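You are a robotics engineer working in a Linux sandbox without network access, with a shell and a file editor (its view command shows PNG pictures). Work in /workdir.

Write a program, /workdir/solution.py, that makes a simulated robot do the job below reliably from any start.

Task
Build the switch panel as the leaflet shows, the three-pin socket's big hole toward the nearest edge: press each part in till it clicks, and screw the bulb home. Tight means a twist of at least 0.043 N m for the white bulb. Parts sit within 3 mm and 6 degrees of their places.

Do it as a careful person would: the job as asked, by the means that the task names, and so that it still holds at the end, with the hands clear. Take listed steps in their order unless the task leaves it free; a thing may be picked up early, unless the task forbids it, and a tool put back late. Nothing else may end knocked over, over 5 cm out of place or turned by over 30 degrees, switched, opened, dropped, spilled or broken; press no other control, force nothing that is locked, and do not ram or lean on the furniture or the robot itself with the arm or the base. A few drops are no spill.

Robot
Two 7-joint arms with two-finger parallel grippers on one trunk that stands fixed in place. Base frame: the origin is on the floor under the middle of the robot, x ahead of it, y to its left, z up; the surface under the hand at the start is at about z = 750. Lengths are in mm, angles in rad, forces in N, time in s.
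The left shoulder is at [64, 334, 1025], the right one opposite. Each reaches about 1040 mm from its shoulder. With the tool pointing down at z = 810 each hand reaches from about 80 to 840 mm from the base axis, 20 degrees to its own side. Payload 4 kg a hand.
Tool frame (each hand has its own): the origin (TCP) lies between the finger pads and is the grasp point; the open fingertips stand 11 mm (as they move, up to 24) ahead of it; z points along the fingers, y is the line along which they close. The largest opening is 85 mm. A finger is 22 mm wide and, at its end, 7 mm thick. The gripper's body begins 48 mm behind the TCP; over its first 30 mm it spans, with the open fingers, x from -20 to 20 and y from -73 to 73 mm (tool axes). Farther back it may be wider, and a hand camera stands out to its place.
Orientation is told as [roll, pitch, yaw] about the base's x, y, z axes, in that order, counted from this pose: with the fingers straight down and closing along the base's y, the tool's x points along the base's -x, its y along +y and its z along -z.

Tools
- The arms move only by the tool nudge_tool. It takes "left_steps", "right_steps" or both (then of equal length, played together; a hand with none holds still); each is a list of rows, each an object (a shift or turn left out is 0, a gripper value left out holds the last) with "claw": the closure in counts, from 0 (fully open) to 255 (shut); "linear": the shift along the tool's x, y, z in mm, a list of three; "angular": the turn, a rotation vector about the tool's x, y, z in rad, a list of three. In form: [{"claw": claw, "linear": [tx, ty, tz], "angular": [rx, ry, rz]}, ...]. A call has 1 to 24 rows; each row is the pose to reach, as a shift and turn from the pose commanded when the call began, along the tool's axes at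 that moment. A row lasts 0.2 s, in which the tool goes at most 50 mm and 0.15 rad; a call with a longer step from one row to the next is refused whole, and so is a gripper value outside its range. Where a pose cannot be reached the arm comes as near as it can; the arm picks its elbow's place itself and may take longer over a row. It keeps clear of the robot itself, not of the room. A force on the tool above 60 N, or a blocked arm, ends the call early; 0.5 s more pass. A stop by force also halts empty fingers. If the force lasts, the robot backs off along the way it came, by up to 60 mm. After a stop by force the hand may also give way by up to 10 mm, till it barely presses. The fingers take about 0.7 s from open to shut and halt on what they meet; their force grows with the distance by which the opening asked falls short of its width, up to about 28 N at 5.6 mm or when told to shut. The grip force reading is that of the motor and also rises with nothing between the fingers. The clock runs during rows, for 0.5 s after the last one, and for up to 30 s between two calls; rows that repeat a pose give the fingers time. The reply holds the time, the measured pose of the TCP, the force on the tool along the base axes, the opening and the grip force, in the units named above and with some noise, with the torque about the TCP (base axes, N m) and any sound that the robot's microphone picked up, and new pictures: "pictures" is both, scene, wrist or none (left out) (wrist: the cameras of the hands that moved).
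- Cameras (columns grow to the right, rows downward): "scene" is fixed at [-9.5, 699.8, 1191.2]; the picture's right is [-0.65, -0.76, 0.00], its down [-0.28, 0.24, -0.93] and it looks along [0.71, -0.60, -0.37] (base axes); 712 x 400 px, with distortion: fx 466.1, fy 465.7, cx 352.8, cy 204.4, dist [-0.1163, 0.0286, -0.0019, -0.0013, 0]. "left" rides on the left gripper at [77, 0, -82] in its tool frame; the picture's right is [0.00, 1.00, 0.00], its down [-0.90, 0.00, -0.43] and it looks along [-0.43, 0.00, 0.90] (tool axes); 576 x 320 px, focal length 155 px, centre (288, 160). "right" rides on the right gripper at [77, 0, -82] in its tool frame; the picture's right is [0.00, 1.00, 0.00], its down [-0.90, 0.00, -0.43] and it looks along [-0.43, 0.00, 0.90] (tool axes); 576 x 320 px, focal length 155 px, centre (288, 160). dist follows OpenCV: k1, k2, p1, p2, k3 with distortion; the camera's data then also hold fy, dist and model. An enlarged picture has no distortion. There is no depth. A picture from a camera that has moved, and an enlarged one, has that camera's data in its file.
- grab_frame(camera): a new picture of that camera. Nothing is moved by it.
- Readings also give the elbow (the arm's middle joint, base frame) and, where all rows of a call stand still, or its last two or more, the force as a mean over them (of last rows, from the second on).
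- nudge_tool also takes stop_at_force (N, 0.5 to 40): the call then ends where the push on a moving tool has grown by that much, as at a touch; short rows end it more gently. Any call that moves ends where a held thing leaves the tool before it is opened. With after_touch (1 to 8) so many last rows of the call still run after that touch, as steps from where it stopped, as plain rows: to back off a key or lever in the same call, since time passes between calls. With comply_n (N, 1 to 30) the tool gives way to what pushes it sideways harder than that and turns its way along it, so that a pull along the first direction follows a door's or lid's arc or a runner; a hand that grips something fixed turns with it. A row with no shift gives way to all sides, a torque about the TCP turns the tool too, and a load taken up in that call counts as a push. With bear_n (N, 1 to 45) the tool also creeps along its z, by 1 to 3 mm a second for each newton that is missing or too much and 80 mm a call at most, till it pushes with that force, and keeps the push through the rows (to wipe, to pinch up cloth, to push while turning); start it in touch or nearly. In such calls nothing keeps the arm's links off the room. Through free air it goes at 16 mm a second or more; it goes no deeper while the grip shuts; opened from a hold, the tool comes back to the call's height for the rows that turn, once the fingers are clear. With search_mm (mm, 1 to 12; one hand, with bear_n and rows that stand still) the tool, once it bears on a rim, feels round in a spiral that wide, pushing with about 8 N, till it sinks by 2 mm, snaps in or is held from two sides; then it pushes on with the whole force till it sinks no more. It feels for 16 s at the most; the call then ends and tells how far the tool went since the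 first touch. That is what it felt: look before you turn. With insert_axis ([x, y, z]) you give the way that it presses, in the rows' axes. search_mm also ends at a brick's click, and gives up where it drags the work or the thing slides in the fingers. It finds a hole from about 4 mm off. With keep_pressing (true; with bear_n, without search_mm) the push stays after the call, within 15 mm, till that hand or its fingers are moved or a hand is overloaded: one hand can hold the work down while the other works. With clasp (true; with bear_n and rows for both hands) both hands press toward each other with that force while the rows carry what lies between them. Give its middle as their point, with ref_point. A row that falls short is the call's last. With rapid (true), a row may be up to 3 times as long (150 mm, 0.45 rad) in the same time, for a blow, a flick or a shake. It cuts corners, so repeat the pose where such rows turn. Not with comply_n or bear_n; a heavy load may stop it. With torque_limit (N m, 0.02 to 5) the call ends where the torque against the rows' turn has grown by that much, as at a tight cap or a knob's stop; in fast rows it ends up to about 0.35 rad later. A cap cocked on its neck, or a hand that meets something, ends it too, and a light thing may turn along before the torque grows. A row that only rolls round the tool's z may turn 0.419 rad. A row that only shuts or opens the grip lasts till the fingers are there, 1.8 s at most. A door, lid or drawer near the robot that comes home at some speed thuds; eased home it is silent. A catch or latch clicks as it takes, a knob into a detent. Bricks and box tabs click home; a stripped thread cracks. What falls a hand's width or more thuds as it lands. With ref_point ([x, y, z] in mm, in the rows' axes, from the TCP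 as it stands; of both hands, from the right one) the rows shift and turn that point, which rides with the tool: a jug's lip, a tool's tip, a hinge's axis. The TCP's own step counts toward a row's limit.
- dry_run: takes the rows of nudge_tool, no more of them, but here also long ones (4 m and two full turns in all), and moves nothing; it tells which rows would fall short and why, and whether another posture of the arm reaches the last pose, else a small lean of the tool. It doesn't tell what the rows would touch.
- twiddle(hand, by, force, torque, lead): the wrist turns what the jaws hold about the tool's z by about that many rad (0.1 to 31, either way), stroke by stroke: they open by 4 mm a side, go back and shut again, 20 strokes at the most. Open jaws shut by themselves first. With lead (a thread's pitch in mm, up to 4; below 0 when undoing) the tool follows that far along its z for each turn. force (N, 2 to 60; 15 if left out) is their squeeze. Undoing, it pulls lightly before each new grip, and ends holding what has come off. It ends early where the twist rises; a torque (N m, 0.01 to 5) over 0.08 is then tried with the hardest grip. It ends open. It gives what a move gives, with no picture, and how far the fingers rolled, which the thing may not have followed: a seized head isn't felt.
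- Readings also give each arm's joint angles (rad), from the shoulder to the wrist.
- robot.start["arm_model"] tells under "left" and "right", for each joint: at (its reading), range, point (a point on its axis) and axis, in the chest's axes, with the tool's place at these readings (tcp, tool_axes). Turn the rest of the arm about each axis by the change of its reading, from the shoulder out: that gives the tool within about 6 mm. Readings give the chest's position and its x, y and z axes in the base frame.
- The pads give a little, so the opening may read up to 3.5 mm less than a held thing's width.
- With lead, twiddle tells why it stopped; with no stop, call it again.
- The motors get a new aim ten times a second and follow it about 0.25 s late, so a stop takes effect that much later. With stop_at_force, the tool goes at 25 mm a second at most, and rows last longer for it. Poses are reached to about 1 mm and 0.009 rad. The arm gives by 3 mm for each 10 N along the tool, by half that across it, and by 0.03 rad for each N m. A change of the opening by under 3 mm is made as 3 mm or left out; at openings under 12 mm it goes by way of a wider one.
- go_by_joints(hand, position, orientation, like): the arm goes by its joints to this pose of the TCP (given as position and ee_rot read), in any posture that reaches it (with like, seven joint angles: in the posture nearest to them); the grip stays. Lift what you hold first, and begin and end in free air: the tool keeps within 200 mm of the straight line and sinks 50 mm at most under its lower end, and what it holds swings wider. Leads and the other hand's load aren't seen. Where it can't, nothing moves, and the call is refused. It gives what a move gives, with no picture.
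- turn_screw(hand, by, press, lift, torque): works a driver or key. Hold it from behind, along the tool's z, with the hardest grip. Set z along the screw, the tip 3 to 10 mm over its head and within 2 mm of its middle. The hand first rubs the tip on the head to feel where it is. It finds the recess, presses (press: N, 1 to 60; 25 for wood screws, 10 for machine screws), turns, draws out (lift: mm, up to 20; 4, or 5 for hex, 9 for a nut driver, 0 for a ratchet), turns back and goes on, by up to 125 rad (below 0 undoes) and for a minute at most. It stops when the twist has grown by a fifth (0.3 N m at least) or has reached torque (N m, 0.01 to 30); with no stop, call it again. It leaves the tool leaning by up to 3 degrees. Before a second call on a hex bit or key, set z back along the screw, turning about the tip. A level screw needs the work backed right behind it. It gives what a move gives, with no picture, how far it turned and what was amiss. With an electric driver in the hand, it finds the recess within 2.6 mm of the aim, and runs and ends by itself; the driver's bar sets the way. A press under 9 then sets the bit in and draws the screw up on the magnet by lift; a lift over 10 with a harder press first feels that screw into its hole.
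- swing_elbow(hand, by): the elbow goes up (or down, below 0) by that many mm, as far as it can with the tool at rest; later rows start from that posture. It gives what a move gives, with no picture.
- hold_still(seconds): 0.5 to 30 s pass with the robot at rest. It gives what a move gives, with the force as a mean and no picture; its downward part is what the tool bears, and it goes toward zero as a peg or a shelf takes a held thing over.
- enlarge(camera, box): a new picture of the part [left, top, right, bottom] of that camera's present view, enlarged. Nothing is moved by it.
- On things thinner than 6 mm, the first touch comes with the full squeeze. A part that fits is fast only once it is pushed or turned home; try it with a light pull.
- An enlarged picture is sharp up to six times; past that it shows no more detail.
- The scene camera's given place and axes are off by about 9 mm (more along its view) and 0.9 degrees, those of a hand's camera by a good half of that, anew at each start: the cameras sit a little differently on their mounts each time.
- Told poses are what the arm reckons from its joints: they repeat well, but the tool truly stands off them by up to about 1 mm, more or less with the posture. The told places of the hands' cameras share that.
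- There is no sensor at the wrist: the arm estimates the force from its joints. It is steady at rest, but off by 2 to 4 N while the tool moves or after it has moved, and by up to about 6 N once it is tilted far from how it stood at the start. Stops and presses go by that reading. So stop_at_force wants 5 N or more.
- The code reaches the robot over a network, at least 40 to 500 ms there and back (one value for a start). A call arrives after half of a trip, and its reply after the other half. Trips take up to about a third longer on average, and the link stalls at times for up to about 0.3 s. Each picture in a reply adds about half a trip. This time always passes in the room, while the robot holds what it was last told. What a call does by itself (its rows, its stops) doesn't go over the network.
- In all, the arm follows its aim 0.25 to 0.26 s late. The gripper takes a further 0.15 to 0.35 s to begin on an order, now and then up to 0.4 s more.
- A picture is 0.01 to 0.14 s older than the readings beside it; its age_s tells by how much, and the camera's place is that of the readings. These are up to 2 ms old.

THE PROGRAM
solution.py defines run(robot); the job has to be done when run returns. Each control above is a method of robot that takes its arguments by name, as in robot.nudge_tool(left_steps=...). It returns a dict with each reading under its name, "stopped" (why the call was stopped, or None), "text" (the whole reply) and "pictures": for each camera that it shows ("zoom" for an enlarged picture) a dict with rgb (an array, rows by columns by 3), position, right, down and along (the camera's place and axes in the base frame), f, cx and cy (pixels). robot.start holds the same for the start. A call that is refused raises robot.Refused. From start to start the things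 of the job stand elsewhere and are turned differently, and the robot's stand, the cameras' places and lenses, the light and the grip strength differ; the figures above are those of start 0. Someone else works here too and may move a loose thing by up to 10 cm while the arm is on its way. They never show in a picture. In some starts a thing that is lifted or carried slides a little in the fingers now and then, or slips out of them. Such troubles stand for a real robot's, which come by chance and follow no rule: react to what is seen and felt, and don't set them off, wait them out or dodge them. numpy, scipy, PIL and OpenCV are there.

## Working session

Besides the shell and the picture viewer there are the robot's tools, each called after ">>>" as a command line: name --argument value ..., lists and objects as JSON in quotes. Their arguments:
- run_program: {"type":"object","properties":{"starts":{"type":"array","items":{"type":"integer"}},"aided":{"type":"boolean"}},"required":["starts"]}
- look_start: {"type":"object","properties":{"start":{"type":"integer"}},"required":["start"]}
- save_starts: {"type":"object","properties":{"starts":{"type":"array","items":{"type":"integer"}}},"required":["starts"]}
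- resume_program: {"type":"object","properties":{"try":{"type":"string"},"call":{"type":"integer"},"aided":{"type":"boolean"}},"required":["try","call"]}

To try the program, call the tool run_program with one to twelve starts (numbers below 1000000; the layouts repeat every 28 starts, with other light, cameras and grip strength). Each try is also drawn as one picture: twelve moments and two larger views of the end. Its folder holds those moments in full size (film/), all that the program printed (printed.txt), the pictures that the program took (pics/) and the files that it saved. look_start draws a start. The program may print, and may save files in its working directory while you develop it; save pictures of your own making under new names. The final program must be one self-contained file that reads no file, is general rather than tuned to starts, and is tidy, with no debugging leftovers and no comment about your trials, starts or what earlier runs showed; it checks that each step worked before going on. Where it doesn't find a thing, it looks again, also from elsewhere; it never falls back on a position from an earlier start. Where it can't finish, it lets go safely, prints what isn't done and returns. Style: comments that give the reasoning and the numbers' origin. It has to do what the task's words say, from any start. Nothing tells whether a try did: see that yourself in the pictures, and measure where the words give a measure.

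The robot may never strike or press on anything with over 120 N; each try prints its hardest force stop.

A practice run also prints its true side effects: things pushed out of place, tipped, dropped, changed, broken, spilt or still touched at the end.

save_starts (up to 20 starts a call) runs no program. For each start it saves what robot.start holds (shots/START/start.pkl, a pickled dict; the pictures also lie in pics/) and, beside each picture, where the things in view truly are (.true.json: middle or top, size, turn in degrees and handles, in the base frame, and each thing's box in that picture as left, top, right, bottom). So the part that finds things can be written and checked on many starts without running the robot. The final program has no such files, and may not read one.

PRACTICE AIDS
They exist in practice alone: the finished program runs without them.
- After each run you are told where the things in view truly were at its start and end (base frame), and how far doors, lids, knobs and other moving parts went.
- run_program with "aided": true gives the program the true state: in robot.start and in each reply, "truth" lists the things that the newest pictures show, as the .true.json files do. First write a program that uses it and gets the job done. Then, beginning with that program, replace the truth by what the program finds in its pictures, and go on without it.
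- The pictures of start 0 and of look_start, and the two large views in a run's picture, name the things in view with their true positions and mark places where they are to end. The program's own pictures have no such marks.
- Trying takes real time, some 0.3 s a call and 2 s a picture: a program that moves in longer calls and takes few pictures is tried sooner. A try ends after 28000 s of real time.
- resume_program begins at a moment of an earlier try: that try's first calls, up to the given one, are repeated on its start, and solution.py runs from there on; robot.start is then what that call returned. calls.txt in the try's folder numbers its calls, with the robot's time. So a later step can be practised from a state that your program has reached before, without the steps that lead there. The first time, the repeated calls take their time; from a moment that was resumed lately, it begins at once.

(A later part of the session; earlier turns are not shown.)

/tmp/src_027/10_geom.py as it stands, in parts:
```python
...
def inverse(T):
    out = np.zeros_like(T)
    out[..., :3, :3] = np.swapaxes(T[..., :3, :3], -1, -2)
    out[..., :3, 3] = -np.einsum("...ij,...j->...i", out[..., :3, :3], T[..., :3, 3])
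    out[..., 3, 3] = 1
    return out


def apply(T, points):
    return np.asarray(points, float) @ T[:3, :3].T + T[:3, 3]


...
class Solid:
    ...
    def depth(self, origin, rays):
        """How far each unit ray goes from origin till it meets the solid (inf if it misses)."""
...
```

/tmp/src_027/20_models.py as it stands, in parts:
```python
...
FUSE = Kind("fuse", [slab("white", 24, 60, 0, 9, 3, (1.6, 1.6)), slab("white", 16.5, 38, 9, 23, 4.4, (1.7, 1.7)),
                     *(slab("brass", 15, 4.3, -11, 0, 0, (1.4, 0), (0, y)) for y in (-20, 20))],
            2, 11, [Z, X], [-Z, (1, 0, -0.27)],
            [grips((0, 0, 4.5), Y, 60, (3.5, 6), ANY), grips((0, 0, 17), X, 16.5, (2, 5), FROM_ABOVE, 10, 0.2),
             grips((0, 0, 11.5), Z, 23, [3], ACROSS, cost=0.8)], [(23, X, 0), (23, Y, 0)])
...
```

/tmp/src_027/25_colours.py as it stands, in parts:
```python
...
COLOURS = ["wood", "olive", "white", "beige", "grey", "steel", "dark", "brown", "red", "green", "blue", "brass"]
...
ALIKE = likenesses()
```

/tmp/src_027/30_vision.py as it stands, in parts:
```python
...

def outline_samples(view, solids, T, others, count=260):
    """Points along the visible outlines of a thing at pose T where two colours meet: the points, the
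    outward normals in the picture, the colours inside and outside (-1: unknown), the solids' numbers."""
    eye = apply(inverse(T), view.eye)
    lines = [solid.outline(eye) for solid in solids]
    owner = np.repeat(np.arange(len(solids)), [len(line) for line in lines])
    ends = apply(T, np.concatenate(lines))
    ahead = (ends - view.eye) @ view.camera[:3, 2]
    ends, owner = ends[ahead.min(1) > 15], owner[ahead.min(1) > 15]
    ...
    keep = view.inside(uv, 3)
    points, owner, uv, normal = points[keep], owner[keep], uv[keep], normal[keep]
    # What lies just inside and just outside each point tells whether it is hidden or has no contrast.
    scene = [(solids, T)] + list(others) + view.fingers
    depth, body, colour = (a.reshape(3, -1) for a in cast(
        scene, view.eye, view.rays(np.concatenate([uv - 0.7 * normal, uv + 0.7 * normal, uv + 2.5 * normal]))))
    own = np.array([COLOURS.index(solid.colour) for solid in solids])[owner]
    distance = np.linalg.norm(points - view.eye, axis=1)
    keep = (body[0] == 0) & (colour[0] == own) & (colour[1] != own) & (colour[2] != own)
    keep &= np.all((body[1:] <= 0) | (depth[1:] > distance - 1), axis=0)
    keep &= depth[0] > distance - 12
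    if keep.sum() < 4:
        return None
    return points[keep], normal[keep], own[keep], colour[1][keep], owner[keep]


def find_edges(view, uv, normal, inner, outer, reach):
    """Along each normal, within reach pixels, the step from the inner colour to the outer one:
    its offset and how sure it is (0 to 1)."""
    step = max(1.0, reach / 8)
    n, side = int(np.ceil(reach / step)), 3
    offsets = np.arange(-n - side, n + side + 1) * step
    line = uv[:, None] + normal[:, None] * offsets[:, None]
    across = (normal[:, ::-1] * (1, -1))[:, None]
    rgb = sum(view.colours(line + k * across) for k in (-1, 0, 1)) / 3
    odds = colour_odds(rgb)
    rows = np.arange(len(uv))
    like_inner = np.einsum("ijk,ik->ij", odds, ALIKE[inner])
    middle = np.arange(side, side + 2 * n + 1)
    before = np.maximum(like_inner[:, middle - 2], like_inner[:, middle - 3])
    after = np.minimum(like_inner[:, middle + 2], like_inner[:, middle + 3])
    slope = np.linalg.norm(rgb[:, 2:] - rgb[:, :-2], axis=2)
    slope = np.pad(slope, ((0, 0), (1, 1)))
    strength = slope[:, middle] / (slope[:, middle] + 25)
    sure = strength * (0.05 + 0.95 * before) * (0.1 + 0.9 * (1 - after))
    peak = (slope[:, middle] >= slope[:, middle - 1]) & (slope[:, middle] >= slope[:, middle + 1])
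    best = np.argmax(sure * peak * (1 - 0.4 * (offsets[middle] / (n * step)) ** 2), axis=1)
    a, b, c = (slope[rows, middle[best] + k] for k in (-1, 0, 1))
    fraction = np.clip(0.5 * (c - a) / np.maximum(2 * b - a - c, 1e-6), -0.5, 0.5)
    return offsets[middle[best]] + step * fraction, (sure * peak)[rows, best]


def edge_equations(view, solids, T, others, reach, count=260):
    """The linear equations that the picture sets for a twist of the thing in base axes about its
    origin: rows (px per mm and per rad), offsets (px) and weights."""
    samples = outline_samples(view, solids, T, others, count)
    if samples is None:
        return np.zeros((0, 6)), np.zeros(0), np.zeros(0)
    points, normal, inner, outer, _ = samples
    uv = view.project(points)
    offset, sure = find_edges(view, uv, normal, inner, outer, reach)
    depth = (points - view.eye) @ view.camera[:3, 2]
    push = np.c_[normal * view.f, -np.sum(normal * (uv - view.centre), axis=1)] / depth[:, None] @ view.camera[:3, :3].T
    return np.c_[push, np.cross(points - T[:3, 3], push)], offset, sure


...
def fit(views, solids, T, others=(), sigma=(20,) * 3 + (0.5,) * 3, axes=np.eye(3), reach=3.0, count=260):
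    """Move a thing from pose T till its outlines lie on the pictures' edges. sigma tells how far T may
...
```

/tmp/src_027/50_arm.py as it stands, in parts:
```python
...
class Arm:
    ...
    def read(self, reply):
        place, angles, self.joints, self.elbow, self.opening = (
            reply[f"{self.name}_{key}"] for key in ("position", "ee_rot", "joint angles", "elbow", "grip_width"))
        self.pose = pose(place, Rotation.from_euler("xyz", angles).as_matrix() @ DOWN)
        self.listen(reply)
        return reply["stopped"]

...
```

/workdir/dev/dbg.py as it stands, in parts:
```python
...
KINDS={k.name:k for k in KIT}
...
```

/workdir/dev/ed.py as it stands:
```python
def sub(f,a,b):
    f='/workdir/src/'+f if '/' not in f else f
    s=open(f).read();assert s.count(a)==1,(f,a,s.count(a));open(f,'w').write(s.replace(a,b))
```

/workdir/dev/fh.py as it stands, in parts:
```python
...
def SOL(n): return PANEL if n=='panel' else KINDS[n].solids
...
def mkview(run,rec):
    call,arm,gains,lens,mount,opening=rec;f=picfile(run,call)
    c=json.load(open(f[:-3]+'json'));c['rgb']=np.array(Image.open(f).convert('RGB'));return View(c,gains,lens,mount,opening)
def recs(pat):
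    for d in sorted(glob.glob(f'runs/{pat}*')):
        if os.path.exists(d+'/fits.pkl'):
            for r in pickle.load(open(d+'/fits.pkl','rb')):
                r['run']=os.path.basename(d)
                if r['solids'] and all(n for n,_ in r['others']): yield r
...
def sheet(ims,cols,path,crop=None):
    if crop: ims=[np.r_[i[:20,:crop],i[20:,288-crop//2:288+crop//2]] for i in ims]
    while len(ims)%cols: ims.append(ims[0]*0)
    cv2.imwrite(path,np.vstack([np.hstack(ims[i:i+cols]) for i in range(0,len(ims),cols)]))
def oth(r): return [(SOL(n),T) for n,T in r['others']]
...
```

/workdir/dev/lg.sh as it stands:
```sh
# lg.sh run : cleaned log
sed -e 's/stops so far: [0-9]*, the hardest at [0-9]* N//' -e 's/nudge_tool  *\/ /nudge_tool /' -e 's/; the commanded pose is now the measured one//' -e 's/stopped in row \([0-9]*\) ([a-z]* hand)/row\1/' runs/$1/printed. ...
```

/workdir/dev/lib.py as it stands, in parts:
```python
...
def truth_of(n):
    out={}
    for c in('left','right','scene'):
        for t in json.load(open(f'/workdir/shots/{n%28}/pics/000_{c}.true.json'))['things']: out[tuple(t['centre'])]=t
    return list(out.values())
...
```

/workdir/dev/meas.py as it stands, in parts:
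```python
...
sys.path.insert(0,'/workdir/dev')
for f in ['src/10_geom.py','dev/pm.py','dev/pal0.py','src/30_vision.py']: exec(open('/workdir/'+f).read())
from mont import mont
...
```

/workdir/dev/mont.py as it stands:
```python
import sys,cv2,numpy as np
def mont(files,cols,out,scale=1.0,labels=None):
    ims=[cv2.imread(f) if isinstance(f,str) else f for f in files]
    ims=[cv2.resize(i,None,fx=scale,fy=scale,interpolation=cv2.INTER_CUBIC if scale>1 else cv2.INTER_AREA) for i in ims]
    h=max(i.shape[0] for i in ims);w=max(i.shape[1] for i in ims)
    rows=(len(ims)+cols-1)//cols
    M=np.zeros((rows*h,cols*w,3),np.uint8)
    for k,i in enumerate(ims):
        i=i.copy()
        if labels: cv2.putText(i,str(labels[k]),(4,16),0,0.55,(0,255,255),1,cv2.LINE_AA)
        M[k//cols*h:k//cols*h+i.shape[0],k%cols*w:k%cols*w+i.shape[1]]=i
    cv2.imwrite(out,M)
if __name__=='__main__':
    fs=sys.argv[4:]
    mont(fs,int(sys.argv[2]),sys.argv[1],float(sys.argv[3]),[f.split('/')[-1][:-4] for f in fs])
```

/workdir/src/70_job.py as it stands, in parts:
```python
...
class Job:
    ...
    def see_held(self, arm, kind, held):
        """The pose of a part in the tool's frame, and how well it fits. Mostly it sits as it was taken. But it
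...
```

```bash
cd /workdir && cat > /tmp/t.py <<'E'
exec(open('dev/lib.py').read())
import collections
C=collections.Counter()
for n in range(28):
    for t in truth_of(n):
        C[t['name'],round(t['centre'][2]), tuple(np.round(t.get('size',[0])).astype(int))]+=1
for k,v in sorted(C.items()): print(k,v)
print(truth_of(0)[0])
E
python3 /tmp/t.py | cut -c1-300 | head -70; sh dev/lg.sh 027_start40 150 | head -90
```

```text
('batten holder', 772, (np.int64(54), np.int64(54), np.int64(44))) 28
('blue knob', 758, (np.int64(28), np.int64(28), np.int64(17))) 28
('fan regulator', 767, (np.int64(48), np.int64(57), np.int64(35))) 28
('porcelain fuse', 762, (np.int64(24), np.int64(60), np.int64(34))) 84
('red indicator', 762, (np.int64(24), np.int64(57), np.int64(29))) 27
('red indicator', 764, (np.int64(24), np.int64(57), np.int64(29))) 1
('switch panel box', 777, (np.int64(340), np.int64(180), np.int64(55))) 28
('three-pin socket', 762, (np.int64(40), np.int64(57), np.int64(24))) 28
('two-pin socket', 762, (np.int64(24), np.int64(57), np.int64(24))) 28
('white switch', 762, (np.int64(24), np.int64(57), np.int64(30))) 168
{'name': 'switch panel box', 'centre': [698.0, 60.0, 777.0], 'size': [340.0, 180.0, 55.0], 'yaw': -90.0, 'tilt': 0, 'foot_top_z': [750.0, 805.0], 'box': [273, 187, 443, 269]}
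  SURVEY #46 18 missing [] low [('batten holder', [375.0, -418.0, 762.0], 0.5), ('white switch', [790.0, 631.0, 766.0], 0.3)]
  t=78 #46 fuse left [575.9 340.4 761.7] 50v > 39 (-62, 42, 13) w 60 short 5.8 cost 2.5  slack 16
    fit1 see_part q 0.68 [575.  339.6 761.3] [-0.9 -0.8 -0.5  0.1 -0.   0.3] E [-1.2  0.3 -0.8] -12
    fit2 see_part q 0.69 [575.3 339.5 761.3] [-3.6 -0.9 -0.4  0.1 -0.1 -0. ] E [-1.   0.2 -0.7] -37
    fit3 see_part q 0.68 [574.8 339.7 761.2] [ 2.  -0.8 -0.5  0.1  0.   0.5] E [-1.4  0.4 -0.8] 3
    fit4 see_part q 0.77 [574.9 339.9 761.1] [-0.9 -3.5 -0.6  0.1 -0.  -0.1] E [-1.3  0.6 -0.9] -24
    fit5 see_part q 0.70 [575.1 339.3 761.4] [-0.8  1.8 -0.4  0.   0.   0.6] E [-1.1 -0.  -0.6] 20
    line #50 9 z 771.2 err [ 0.1 -0.1  0.1] 0.3 deg F [ 1.7 -0.2  1.7] w 76.3
    fit6 see_held q 0.91 [660.5  32.4 851. ] [-0.2  0.3 -0.2 -0.   0.   0.1] E [-0.5  0.4 -0. ] 1
    fit7 see_held q 0.91 [660.5  32.4 850.7] [-0.2  0.3 -0.5  0.1  0.1  0.1] E [-0.5  0.4 -0.3] 1
    fit8 see_panel q 0.83 [628.2 -36.3 791.7] [-0.5 -0.1 -0.3  0.  -0.   0.1] E [-0.8  0.7  0.3] 1
    line #57  z 835.7 err [ 0.3  0.8 -0.2] 0.5 deg F [ 1.1  0.8 -2.2] w 60.0
    line #58  z 835.3 err [-0.1 -0.9 -0.6] 0.2 deg F [ 1.7  0.3 -2. ] w 60.0
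    line #59 14 z 830.2 err [ 0.8 -0.3  3.5] 0.2 deg F [ 2.1 -0.5  3.7] w 60.0
      #60 nudge_tool the left tool went since the first touch: [0.1, -0.3, -3.1] / row10: it sank and bears again, or is held from two sides
    bear #60 10 ['search_mm'] z 826.9 d [ 0.1 -0.3 -3.3] 0.5 deg F [ 1.7 -2.1 -1.4] w 60.0
    line #61 7 z 826.9 err [0.  0.  1.2] 0.0 deg F [ 1.1 -1.5  1.4] w 60.0
    letgo jumped [-0.2  0.4 -2.1]
    fit9 see_panel q 0.88 [628.3 -36.6 791.5] [ 0.1 -0.3 -0.5  0.1  0.  -0.1] E [-0.7  0.4  0.1] 1
    line #67 6 z 858.9 err [ 0.6 -0.7  5.5] 0.7 deg F [-0.2 -0.1  6. ] w 0.0
      #68 nudge_tool heard: snap
    bear #68 20 ['comply_n'] z 853.4 d [-0.6  2.  -5.5] 0.7 deg F [-2.   2.5 19.6] w 0.0
    pressed left 9
  t=160 #69 fuse left [676.6 271.8 762. ] 0 > 0 [525.  355.2 762. ] w 60 short 0.0 cost 4.0  slack 16
    fit10 see_part q 0.96 [675.9 270.7 761.8] [-0.8 -1.1 -0.2  0.1  0.1  0.3] E [-1.4  0.4 -0.2] -22
    line #73 9 z 775.6 err [-0.1 -0.6  0.6] 0.2 deg F [ 1.3 -0.4  0.8] w 76.0
    fit11 see_held q 0.86 [525.7 356.  796.4] [ 0.3  0.6 -0.5  0.2  0.1 -0.1] E [-0.3  0.8 -0.6] -5
    fit12 see_held q 0.85 [525.7 355.9 796.3] [ 0.3  0.5 -0.6  0.7  0.3 -0.1] E [-0.3  0.7 -0.8] -28
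      #80 nudge_tool row5: force
    line #80 6 z 776.2 err [ 0.5 -0.1  1.5] 0.4 deg F [1.6 0.9 0.8] w 60.0
  t=191 #82 fuse left [525.5 355.1 762. ] 50v > 39 (-146, 42, 13) w 60 short 5.8 cost 2.2  slack 16
    fit13 see_part q 0.67 [524.5 353.9 761.4] [-1.  -1.2 -0.6  0.  -0.   0.1] E [-0.5 -0.3 -0.6] -34
    fit14 see_part q 0.64 [524.6 353.8 761.5] [-3.9 -1.2 -0.5  0.  -0.  -0. ] E [-0.4 -0.4 -0.5] 24
    fit15 see_part q 0.66 [524.2 354.  761.4] [ 1.7 -1.  -0.6  0.1  0.   0.3] E [-0.7 -0.2 -0.7] -18
    fit16 see_part q 0.67 [524.4 354.1 761.4] [-1.1 -3.9 -0.6  0.1 -0.  -0.2] E [-0.6 -0.1 -0.6] -34
    fit17 see_part q 0.63 [524.6 353.7 761.5] [-1.   1.6 -0.5  0.  -0.   0.3] E [-0.4 -0.5 -0.5] -41
    line #87 9 z 771.0 err [-0.  -0.5 -0.5] 0.3 deg F [ 0.4 -1.4  1.3] w 76.0
    fit18 see_held q 0.88 [644.7 115.6 850.3] [-0.2  0.7 -0.3 -0.  -0.  -0.1] E [-0.3  0.6  0.3] 1
    fit19 see_held q 0.88 [644.7 115.6 850. ] [-0.3  0.7 -0.6 -0.1 -0.  -0.1] E [-0.3  0.6 -0. ] 0
    fit20 see_panel q 0.95 [628.2 -36.5 791.7] [-0.1  0.1 -0.3 -0.  -0.1  0. ] E [-0.7  0.5  0.2] 1
    line #94  z 835.6 err [-0.1 -0.2 -0.4] 0.3 deg F [ 0.6 -0.8  0.3] w 60.0
    line #95 14 z 830.1 err [ 0.9 -0.4  3.3] 0.3 deg F [1.7 0.7 3.7] w 60.0
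      #96 nudge_tool the left tool went since the first touch: [-2.8, 1.5, -2.8]
    bear #96 10 ['search_mm'] z 827.3 d [-3.1  1.3 -2.8] 1.6 deg F [-8.7 -0.8  7.4] w 60.0
    line #97 7 z 827.2 err [-0.1 -0.1  1.4] 0.2 deg F [-9.1 -0.3 10.2] w 60.0
    fit21 see_panel q 0.92 [626.8 -36.3 791.2] [-1.4  0.2 -0.8  0.  -0.   0.5] E [-0.2 -0.3 -0.3] 0
      #103 nudge_tool row5: force
    line #103 6 z 857.3 err [-0.4  0.   5.8] 0.3 deg F [-0.2  0.2  0.6] w 0.0
      #104 nudge_tool heard: snap
    bear #104 20 ['comply_n'] z 851.9 d [-0.1  0.9 -5.4] 0.1 deg F [-2.8  2.3 19.6] w 0.0
    pressed left 0
  t=254 #105 fuse left [773.5 399.7 762. ] 20 > 19 [608. 258. 762.] w 60 short 0.0 cost 4.6  slack 16
    fit22 see_part q 0.90 [774.3 399.7 761.9] [ 0.8 -0.1 -0.1 -0.5  0.2 -0.1] E [ 0.7  0.5 -0.2] -1
    line #109 9 z 773.9 err [-0.3  0.2 -0.3] 0.3 deg F [ 0.4 -1.7  0.3] w 76.3
    fit23 see_held q 0.55 [608.1 259.  797. ] [ 0.1  0.9 -0.8 -0.4  0.   0.1] E [0. 1. 1.] -33
    fit24 see_held q 0.88 [608.1 258.4 796.7] [ 0.1  0.2 -1.1 -4.4 -0.1 -0. ] E [0.1 0.4 0.3] 2
    line #115 6 z 775.5 err [ 0.3 -0.2  2.1] 0.1 deg F [ 0.1 -0.1  4.6] w 60.0
  t=278 #117 fuse left [608.3 257.8 762. ] 50v > 39 (-104, 42, 13) w 60 short 5.8 cost 2.2  slack 16
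    fit25 see_part q 0.57 [608.4 263.1 761.6] [ 0.1  5.3 -0.4 -0.2 -0.1  0.2] E [ 0.4  3.1 -0.4] 19
    fit26 see_part q 0.60 [608.4 263.1 761.6] [-2.8  5.4 -0.4 -0.1 -0.1  0.2] E [ 0.4  3.1 -0.4] 24
    fit27 see_part q 0.55 [608.4 263.1 761.6] [ 3.1  5.3 -0.4 -0.1 -0.   0.1] E [ 0.3  3.1 -0.4] 14
    fit28 see_part q 0.60 [608.4 263.4 761.7] [ 0.1  2.6 -0.3 -0.1 -0.   0. ] E [ 0.4  3.4 -0.3] 2
    fit29 see_part q 0.52 [608.4 262.8 761.5] [ 0.1  8.  -0.5 -0.2 -0.1  0.3] E [ 0.4  2.8 -0.5] 26
    line #121 9 z 772.1 err [0.3 0.  0.5] 0.3 deg F [2.6 0.5 0.4] w 76.0
    fit30 see_held q 0.31 [649.8  73.4 850.9] [-0.1  0.4  0.  -0.   0.  -0. ] E [-0.2 -0.6  2.9] 0
    fit31 see_held q 0.51 [649.7  74.2 852.8] [-0.2  1.1  2.  -1.2 -0.2  0.4] E [-0.4  0.3  4.8] 1
    fit32 see_held q 0.49 [650.   72.6 846.7] [-0.5  2.7 -0.3 -1.4 -0.2  0. ] E [-0.  -1.3 -1.3] 0
    fit33 see_held q 0.00 [650.6  69.1 854. ] [ 0.  -0.2 -0.   0.1  0.   0. ] E [ 0.5 -4.9  6. ] 0
    fit34 see_held q 0.58 [649.5  75.1 846.8] [ 0.3 -1.7 -0.8  1.7  0.3  0.2] E [-0.5  0.9 -1.2] 0
    fit35 see_held q 0.66 [649.6  74.4 856.1] [ 0.3 -1.8  1.5  0.3  0.   0.2] E [-0.4  0.4  8.1] 0
    fit36 see_panel q 0.95 [626.7 -35.7 791.8] [-0.2  0.6 -0.2  0.  -0.   0. ] E [-0.3  0.3  0.4] 0
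    line #129  z 834.4 err [0.3 0.2 4. ] 0.2 deg F [ 0.6 -0.7  8. ] w 60.0
    line #130 14 z 827.7 err [ 1.2 -4.   6.6] 0.9 deg F [ 1.3 -3.7 15.6] w 60.0
      #131 nudge_tool the left tool went since the first touch: [0.9, -0.6, 0.0] / row10: it sank and bears again, or is held from two sides
    bear #131 10 ['search_mm'] z 827.6 d [ 1.  -0.9 -0.1] 1.4 deg F [ 0.8 -0.5  0.4] w 60.0
    fit37 see_held q 0.30 [652.2  69.6 850.6] [ 0.  -0.2 -0.   0.   0.   0. ] E [0.2 0.6 5.6] -0
    fit38 see_held q 0.23 [652.2  69.5 850.6] [ 0.  -0.3 -0.   0.2  0.   0.1] E [0.1 0.5 5.6] 0
    fit39 see_held q 0.19 [652.8  65.8 846.8] [ 0.1 -0.8 -0.   0.5  0.1 -0. ] E [ 0.7 -3.3  1.8] -0
    fit40 see_held q 0.14 [652.8  65.5 853.9] [ 0.1 -0.5  0.   0.3  0.1  0. ] E [ 0.7 -3.5  8.9] -0
    fit41 see_held q 0.41 [651.8  72.4 847.9] [ 0.2 -1.1  0.5  0.4  0.1 -0. ] E [-0.3  3.4  2.9] -0
    fit42 see_held q 0.35 [651.7  72.3 854. ] [ 0.1 -0.7 -0.4  0.6  0.1  0.3] E [-0.3  3.3  9. ] 0
    fit43 see_held q 0.18 [652.4  68.  853.3] [-0.1  0.7  0.  -0.2 -0.   0.2] E [0.1 0.5 8.1] -0
    fit44 see_held q 0.38 [651.6  73.4 848.8] [-0.1  0.5  0.1 -0.4 -0.1  0.1] E [-0.2  3.   3.6] 0
    fit45 see_panel q 0.98 [626.7 -35.7 791.8] [ 0.1 -0.  -0.2  0.  -0.   0. ] E [-0.3  0.3  0.4] 0
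    line #136  z 830.7 err [ 0.6 -0.3  0.3] 0.3 deg F [ 3.9 -2.4 -0.7] w 60.0
    line #137  z 830.7 err [ 0.5 -0.5  0.3] 0.4 deg F [ 5.7 -2.   1.5] w 60.0
    line #138 14 z 829.3 err [ 0.7 -1.8  8.2] 0.4 deg F [ 1.7 -1.8 12.2] w 60.0
      #139 nudge_tool the left tool went since the first touch: [1.2, -3.1, -1.6] / row10: it sank and bears again, or is held from two sides
    bear #139 10 ['search_mm'] z 827.5 d [ 1.  -3.2 -1.8] 1.2 deg F [ 2.1  0.8 -0.9] w 60.0
    fit46 see_held q 0.20 [652.3  69.7 851.1] [ 0.   0.  -0.  -0.  -0.   0.1] E [0.3 0.7 5.1] -1
```

```bash
cd /workdir && python3 dev/mont.py /tmp/m.png 3 0.8 runs/027_start40/f006.jpg runs/027_start40/f013.jpg runs/027_start40/f024.jpg runs/027_start40/f026.jpg runs/027_start40/f030.jpg runs/027_start40/f035.jpg
```

```text
(no output)
```

View /tmp/m.png

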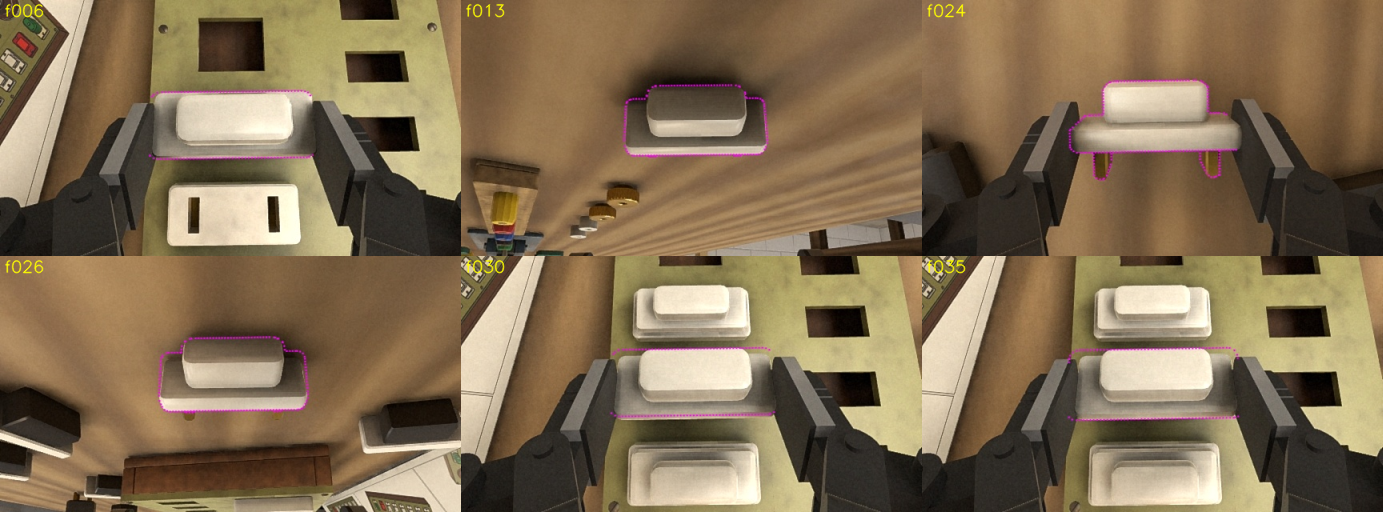

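```bash
cd /workdir && python3 - <<'E'
exec(open('dev/ed.py').read())
sub('30_vision.py','''    keep = (body[0] == 0) & (colour[0] == own) & (colour[1] != own) & (colour[2] != own)
''','''    # Against its own colour an edge shows by its shading, if what is behind it is farther back.
    keep = (body[0] == 0) & (colour[0] == own) & np.all((colour[1:] != own) | (depth[1:] > distance + STEPJ), axis=0)
''')
sub('30_vision.py','''    after = np.minimum(like_inner[:, middle + 2], like_inner[:, middle + 3])
''','''    after = np.minimum(like_inner[:, middle + 2], like_inner[:, middle + 3])
    after = after * (1 - FAM * np.where(outer < 0, 0, ALIKE[inner, outer]))[:, None]
''')
sub('30_vision.py','def outline_samples(','STEPJ, FAM = 4, 1\ndef outline_samples(')
E
cat > dev/rg2.py <<'E'
exec(open('dev/fh.py').read())
def err(r,T):
    L=r['truth'];L=L['things'] if isinstance(L,dict) else L
    if not L: return np.nan,np.nan
    P=np.concatenate([s.points for s in SOL(r['solids'])]);m=apply(T,(P.min(0)+P.max(0))/2)
    L=[t for t in L if 'centre' in t and (('box' in t['name'])==(r['solids']=='panel'))]
    if not L: return np.nan,np.nan
    t=min(L,key=lambda t:np.linalg.norm(m-t['centre']))
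    if np.linalg.norm(m-t['centre'])>15: return np.nan,np.nan
    return np.linalg.norm(m-t['centre']),abs(np.degrees(np.arccos(T[2,2]))-t['tilt'])
if __name__=='__main__':
  Q=collections.defaultdict(list);last=None
  for r in recs(sys.argv[1]):
    if r['who'] not in sys.argv[2].split(','): continue
    if r['views'][0][0]==last: continue
    last=r['views'][0][0];v=mkview(r['run'],r['views'][0]);row=[]
    for cfg in sys.argv[3:]:
        exec(cfg);T,q=fit([v],SOL(r['solids']),r['T'],oth(r),*r['a'],**r['k']);row+=[q,*err(r,T)]
    Q[r['who'],r['solids']].append(row)
  for k,v in sorted(Q.items()):
    v=np.array(v);print(k[0][4:],k[1][:9],len(v),*('| q %s e %s t %s'%(np.percentile(v[:,i],[10,50]),np.nanpercentile(v[:,i+1],[50,90]).round(1),np.nanpercentile(v[:,i+2],[50,90]).round(1)) for i in range(0,v.shape[1],3)))
E
export OMP_NUM_THREADS=1 OPENBLAS_NUM_THREADS=1; time python3 -W ignore dev/rg2.py 027 see_part,see_held,see_seated 'STEPJ,FAM=1e9,0' 'STEPJ,FAM=1e9,1' 'STEPJ,FAM=4,1'
```

```text
held batten ho 9 | q [0.5  0.73] e [0.8 1.1] t [0.2 0.4] | q [0.65 0.8 ] e [0.8 1.3] t [0.2 0.5] | q [0.65 0.81] e [0.8 1.3] t [0.2 0.5]
held black plu 13 | q [0.52 0.76] e [nan nan] t [nan nan] | q [0.52 0.76] e [nan nan] t [nan nan] | q [0.45 0.7 ] e [nan nan] t [nan nan]
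held blue knob 9 | q [0.89 0.91] e [1.3 1.6] t [0.3 0.4] | q [0.89 0.91] e [1.3 1.6] t [0.3 0.4] | q [0.89 0.91] e [1.3 1.6] t [0.3 0.4]
held bulb 9 | q [0.77 0.85] e [nan nan] t [nan nan] | q [0.77 0.85] e [nan nan] t [nan nan] | q [0.77 0.85] e [nan nan] t [nan nan]
held fan regul 9 | q [0.5  0.78] e [1.2 1.7] t [0.6 1.7] | q [0.57 0.83] e [1.2 1.7] t [0.6 1.7] | q [0.57 0.8 ] e [1.2 1.8] t [0.6 1.7]
held fuse 54 | q [0.55 0.89] e [1.2 2.5] t [0.6 2.2] | q [0.55 0.89] e [1.2 2.5] t [0.6 2.2] | q [0.6  0.83] e [1.3 2.6] t [0.6 2.2]
held green plu 18 | q [0.57 0.69] e [nan nan] t [nan nan] | q [0.57 0.69] e [nan nan] t [nan nan] | q [0.57 0.69] e [nan nan] t [nan nan]
held red indic 14 | q [0.53 0.82] e [1.2 2.3] t [0.7 3. ] | q [0.53 0.82] e [1.2 2.3] t [0.7 3. ] | q [0.53 0.87] e [1.2 2.4] t [0.7 3.1]
held three-pin 20 | q [0.61 0.75] e [1.2 2.5] t [0.2 1.1] | q [0.62 0.75] e [1.2 2.4] t [0.3 1.1] | q [0.59 0.77] e [1.2 2.5] t [0.3 1.1]
held two-pin s 14 | q [0.27 0.71] e [1.8 3.7] t [ 0.8 21. ] | q [0.27 0.71] e [1.8 3.7] t [ 0.8 21. ] | q [0.27 0.69] e [1.8 3.7] t [ 0.8 21. ]
held white swi 77 | q [0.63 0.86] e [1.2 2.6] t [0.8 2.8] | q [0.63 0.86] e [1.2 2.6] t [0.8 2.8] | q [0.63 0.88] e [1.3 2.8] t [0.7 2.7]
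part batten ho 18 | q [0.75 0.85] e [1.2 2.2] t [0.2 0.3] | q [0.76 0.86] e [1.2 2.2] t [0.2 0.3] | q [0.74 0.84] e [1.2 2.2] t [0.2 0.3]
part black plu 11 | q [0.68 0.78] e [nan nan] t [nan nan] | q [0.68 0.78] e [nan nan] t [nan nan] | q [0.68 0.78] e [nan nan] t [nan nan]
part blue knob 9 | q [0.8  0.94] e [0.7 1.9] t [0.1 0.1] | q [0.8  0.94] e [0.7 1.9] t [0.1 0.1] | q [0.8  0.94] e [0.7 1.9] t [0.1 0.1]
part bulb 20 | q [0.73 0.87] e [nan nan] t [nan nan] | q [0.73 0.87] e [nan nan] t [nan nan] | q [0.73 0.87] e [nan nan] t [nan nan]
part fan regul 9 | q [0.66 0.75] e [0.8 1.5] t [0.2 0.2] | q [0.7  0.81] e [0.8 1.5] t [0.2 0.2] | q [0.7  0.81] e [0.8 1.5] t [0.2 0.2]
part fuse 63 | q [0.03 0.88] e [1.2 2. ] t [0.2 0.6] | q [0.03 0.88] e [1.2 2. ] t [0.2 0.6] | q [0.12 0.89] e [1.2 2. ] t [0.2 0.6]
part green plu 21 | q [0.   0.84] e [nan nan] t [nan nan] | q [0.   0.84] e [nan nan] t [nan nan] | q [0.   0.84] e [nan nan] t [nan nan]
part red indic 14 | q [0.7  0.84] e [1.2 1.9] t [0.8 1. ] | q [0.7  0.84] e [1.2 1.9] t [0.8 1. ] | q [0.71 0.83] e [1.2 1.8] t [0.8 0.9]
part three-pin 11 | q [0.71 0.92] e [1.  1.3] t [0.2 0.3] | q [0.71 0.92] e [1.  1.3] t [0.2 0.3] | q [0.71 0.92] e [1.  1.3] t [0.2 0.3]
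part two-pin s 12 | q [0.6  0.82] e [1.3 3.4] t [ 0.1 17.4] | q [0.6  0.82] e [1.3 3.4] t [ 0.1 17.4] | q [0.6  0.82] e [1.3 3.4] t [ 0.1 17.4]
part white swi 78 | q [0.65 0.86] e [1.2 2.6] t [0.8 1. ] | q [0.65 0.86] e [1.2 2.6] t [0.8 1. ] | q [0.69 0.87] e [1.2 2.7] t [0.8 1. ]
seated bulb 14 | q [0.97 1.  ] e [nan nan] t [nan nan] | q [0.99 1.  ] e [nan nan] t [nan nan] | q [0.99 1.  ] e [nan nan] t [nan nan]
seated fuse 1 | q [0. 0.] e [7.3 7.3] t [31. 31.] | q [0. 0.] e [7.3 7.3] t [31. 31.] | q [0.63 0.63] e [8.2 8.2] t [30.3 30.3]
seated green plu 1 | q [0. 0.] e [nan nan] t [nan nan] | q [0. 0.] e [nan nan] t [nan nan] | q [0. 0.] e [nan nan] t [nan nan]
real	0m57.572s
user	0m55.157s
sys	0m0.476s
```

```bash
cd /workdir && python3 - <<'E'
exec(open('dev/ed.py').read())
sub('30_vision.py','''    keep = (body[0] == 0) & (colour[0] == own) & np.all((colour[1:] != own) | (depth[1:] > distance + STEPJ), axis=0)
''','''    shaded = (depth[1:] > distance + STEPJ) & (own != COLOURS.index("dark"))
    keep = (body[0] == 0) & (colour[0] == own) & np.all((colour[1:] != own) | shaded, axis=0)
''')
E
cat > dev/rg3.py <<'E'
exec(open('dev/rg2.py').read().split("if __name__")[0])
class A: pass
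def held(r,v):
    a=A();a.pose=v.tool;a.look=lambda *k:v;j=Job.__new__(Job);j.fixed=lambda:oth(r)
    h,q=j.see_held(a,KINDS[r['solids']],inverse(v.tool)@r['T']);return v.tool@h,q
Q=collections.defaultdict(list);last=None
for pat in sys.argv[1].split(','):
  for r in recs(pat):
    if r['who']!='see_held' or r['views'][0][0]==last: continue
    last=r['views'][0][0]
    if np.isnan(err(r,r['T'])[0]): continue
    v=mkview(r['run'],r['views'][0]);row=[]
    for cfg in sys.argv[2:]:
        exec(cfg);T,q=held(r,v);row+=[q,*err(r,T)]
    Q[r['solids']].append(row)
    if max(row[1::3])>3.5 or max(row[2::3])>5 or min(row[::3])<0.45: print(r['run'],r['n'],r['solids'][:9],np.round(err(r,r['T']),1),np.round(row,2))
for k,v in sorted(Q.items()):
    v=np.array(v);print(k[:9],len(v),*('| q %s e %s t %s'%(np.percentile(v[:,i],[10,50]),np.nanpercentile(v[:,i+1],[50,90]).round(1),np.nanpercentile(v[:,i+2],[50,90]).round(1)) for i in range(0,v.shape[1],3)))
E
export OMP_NUM_THREADS=1 OPENBLAS_NUM_THREADS=1; time python3 -W ignore dev/rg3.py 025,027 'STEPJ,FAM=1e9,0' 'STEPJ,FAM=4,1'
```

```text
025_start14 20 fuse [3.4 0.6] [0.92 1.32 0.77 0.89 1.7  5.15]
025_start14 28 fuse [2.4 0.7] [0.94 1.15 0.77 0.79 2.02 5.1 ]
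025_start17 126 red indic [1.4 2.6] [0.86 4.94 0.1  0.71 1.96 2.6 ]
025_start18 7 fuse [2.5 7.9] [0.89 1.4  7.42 0.96 2.41 2.22]
025_start18 15 fuse [0.6 0.8] [0.89 1.61 0.51 0.78 1.11 5.59]
025_start19 7 fuse [0.6 0.8] [0.26 0.95 0.76 0.26 0.95 0.77]
027_start26 22 fuse [0.9 0.8] [0.93 1.07 0.87 0.87 1.25 5.54]
027_start27 66 white swi [1.4 0.9] [0.67 3.69 0.53 0.61 2.61 0.79]
027_start40 30 fuse [ 3.  15.9] [ 0.66  8.11 15.73  0.77  3.95  7.11]
027_start40 37 fuse [ 5.7 34.7] [ 0.3   5.65 34.68  0.62  5.67 34.66]
027_start40 46 fuse [ 5.2 35.5] [ 0.47  4.49 35.5   0.61  5.21 35.48]
027_start41 21 fuse [0.4 0.8] [0.94 0.73 0.78 0.85 0.76 6.64]
027_start42 2 fuse [1.3 0.3] [0.4  1.4  0.23 0.39 1.39 0.21]
027_start42 18 fuse [1.4 0.9] [0.94 0.59 0.8  0.8  0.6  6.89]
027_start49 129 two-pin s [ 3.5 19.7] [ 0.46  3.37 19.8   0.46  3.37 19.8 ]
027_start49 138 two-pin s [ 3.1 29.9] [ 0.57  3.72 22.54  0.57  3.72 22.54]
027_start49 174 two-pin s [ 2.1 15.8] [ 0.55  2.36 11.48  0.55  2.36 11.48]
027_start49 183 two-pin s [ 1.5 11.6] [ 0.54  1.72 11.65  0.54  1.72 11.65]
027_start49 198 red indic [1.1 1.2] [0.71 4.35 1.13 0.71 4.35 1.13]
027_start51 8 fuse [1.2 0.2] [0.31 1.27 0.24 0.31 1.27 0.24]
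batten ho 19 | q [0.68 0.79] e [1.1 1.5] t [0.4 1.2] | q [0.78 0.83] e [1.  1.7] t [0.5 0.8]
blue knob 19 | q [0.89 0.93] e [1.2 1.5] t [0.3 0.4] | q [0.89 0.93] e [1.2 1.5] t [0.3 0.4]
fan regul 19 | q [0.74 0.78] e [1.1 1.6] t [0.5 0.9] | q [0.77 0.84] e [1.1 1.6] t [0.5 1. ]
fuse 109 | q [0.75 0.9 ] e [1.2 2. ] t [0.7 1.6] | q [0.7  0.87] e [1.2 2.2] t [0.7 4.4]
red indic 28 | q [0.77 0.88] e [1.5 2.2] t [0.7 1.5] | q [0.72 0.88] e [1.6 2.2] t [0.7 2.3]
three-pin 41 | q [0.66 0.77] e [1.1 1.7] t [0.3 0.6] | q [0.67 0.77] e [1.1 1.7] t [0.3 0.6]
two-pin s 24 | q [0.56 0.9 ] e [1.3 2.2] t [ 0.3 11.6] | q [0.56 0.9 ] e [1.3 2.2] t [ 0.3 11.6]
white swi 166 | q [0.71 0.87] e [1.1 2.1] t [0.8 2.5] | q [0.75 0.88] e [1.1 2.1] t [0.7 2.1]
real	1m3.017s
user	1m2.324s
sys	0m0.222s
```

```bash
cd /workdir && cat > /tmp/t.py <<'E'
exec(open('dev/rg3.py').read().split("Q=coll")[0])
ims=[]
for run,n in (('025_start14',20),('027_start41',21),('027_start40',6),('027_start40',30),('025_start19',7),('027_start51',8)):
    r=next(r for r in recs(run) if r['n']==n);v=mkview(run,r['views'][0])
    T,q=fit([v],FUSE.solids,r['T'],oth(r),*r['a']);T2,q2=held(r,v)
    ims+=[ov(v,FUSE.solids,T,oth(r),'%s %d q%.2f'%(run,n,q)),ov(v,FUSE.solids,T2,oth(r),'q%.2f'%q2)]
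sheet(ims,4,'/tmp/m.png',400)
E
export OMP_NUM_THREADS=1 OPENBLAS_NUM_THREADS=1; python3 /tmp/t.py
```

```text
(no output)
```

View /tmp/m.png

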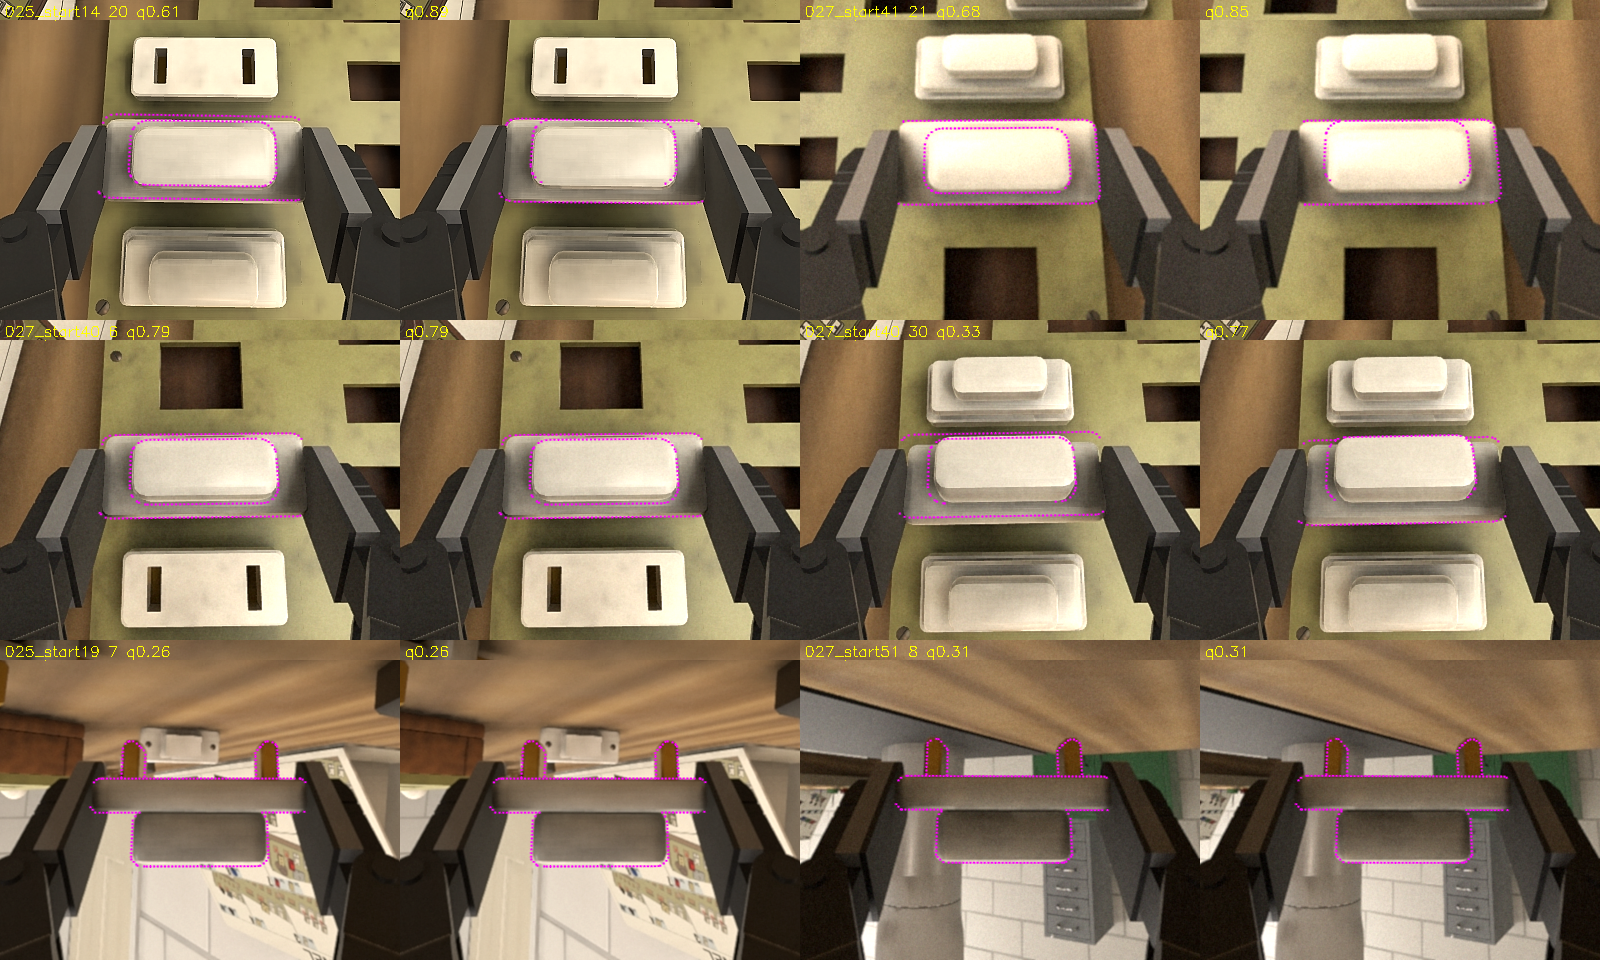

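```bash
cd /workdir && python3 - <<'E'
exec(open('dev/ed.py').read())
sub('30_vision.py','''    after = after * (1 - FAM * np.where(outer < 0, 0, ALIKE[inner, outer]))[:, None]
''','''    after = np.abs(after - FAM * np.where(outer < 0, 0, ALIKE[inner, outer])[:, None])
''')
sub('30_vision.py','''    return np.c_[push, np.cross(points - T[:3, 3], push)], offset, sure
''','''    keep = (inner != outer) | (sure > 0.12)   # shading may or may not be there
    return np.c_[push, np.cross(points - T[:3, 3], push)][keep], offset[keep], sure[keep]
''')
E
export OMP_NUM_THREADS=1 OPENBLAS_NUM_THREADS=1; time python3 -W ignore dev/rg3.py 025,027 'STEPJ,FAM=1e9,0' 'STEPJ,FAM=4,1'
```

```text
025_start17 126 red indic [1.4 2.6] [0.86 4.94 0.1  0.69 1.96 2.6 ]
025_start18 7 fuse [2.5 7.9] [0.89 1.4  7.42 0.97 2.41 2.23]
025_start18 15 fuse [0.6 0.8] [0.89 1.61 0.51 0.8  4.92 0.87]
025_start19 7 fuse [0.6 0.8] [0.26 0.95 0.76 0.26 0.95 0.77]
027_start27 66 white swi [1.4 0.9] [0.67 3.69 0.53 0.59 2.6  0.79]
027_start40 30 fuse [ 3.  15.9] [ 0.66  8.11 15.73  0.64  5.67 12.35]
027_start40 37 fuse [ 5.7 34.7] [ 0.3   5.65 34.68  0.6   5.7  34.67]
027_start40 46 fuse [ 5.2 35.5] [ 0.47  4.49 35.5   0.78  4.26 14.98]
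027_start42 2 fuse [1.3 0.3] [0.4  1.4  0.23 0.38 1.39 0.21]
027_start49 129 two-pin s [ 3.5 19.7] [ 0.46  3.37 19.8   0.46  3.37 19.8 ]
027_start49 138 two-pin s [ 3.1 29.9] [ 0.57  3.72 22.54  0.57  3.72 22.54]
027_start49 174 two-pin s [ 2.1 15.8] [ 0.55  2.36 11.48  0.55  2.36 11.48]
027_start49 183 two-pin s [ 1.5 11.6] [ 0.54  1.72 11.65  0.54  1.72 11.65]
027_start49 198 red indic [1.1 1.2] [0.71 4.35 1.13 0.71 4.35 1.13]
027_start51 8 fuse [1.2 0.2] [0.31 1.27 0.24 0.31 1.27 0.24]
batten ho 19 | q [0.68 0.79] e [1.1 1.5] t [0.4 1.2] | q [0.75 0.83] e [1.  1.7] t [0.4 0.7]
blue knob 19 | q [0.89 0.93] e [1.2 1.5] t [0.3 0.4] | q [0.89 0.93] e [1.2 1.5] t [0.3 0.4]
fan regul 19 | q [0.74 0.78] e [1.1 1.6] t [0.5 0.9] | q [0.78 0.84] e [1.2 1.6] t [0.5 1. ]
fuse 109 | q [0.75 0.9 ] e [1.2 2. ] t [0.7 1.6] | q [0.72 0.86] e [1.3 2.3] t [0.7 1.5]
red indic 28 | q [0.77 0.88] e [1.5 2.2] t [0.7 1.5] | q [0.75 0.89] e [1.4 2.1] t [0.7 2.3]
three-pin 41 | q [0.66 0.77] e [1.1 1.7] t [0.3 0.6] | q [0.67 0.77] e [1.1 1.7] t [0.3 0.6]
two-pin s 24 | q [0.56 0.9 ] e [1.3 2.2] t [ 0.3 11.6] | q [0.56 0.9 ] e [1.3 2.2] t [ 0.3 11.6]
white swi 166 | q [0.71 0.87] e [1.1 2.1] t [0.8 2.5] | q [0.75 0.89] e [1.1 2.1] t [0.7 2. ]
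real	1m0.349s
user	1m0.078s
sys	0m0.159s
```

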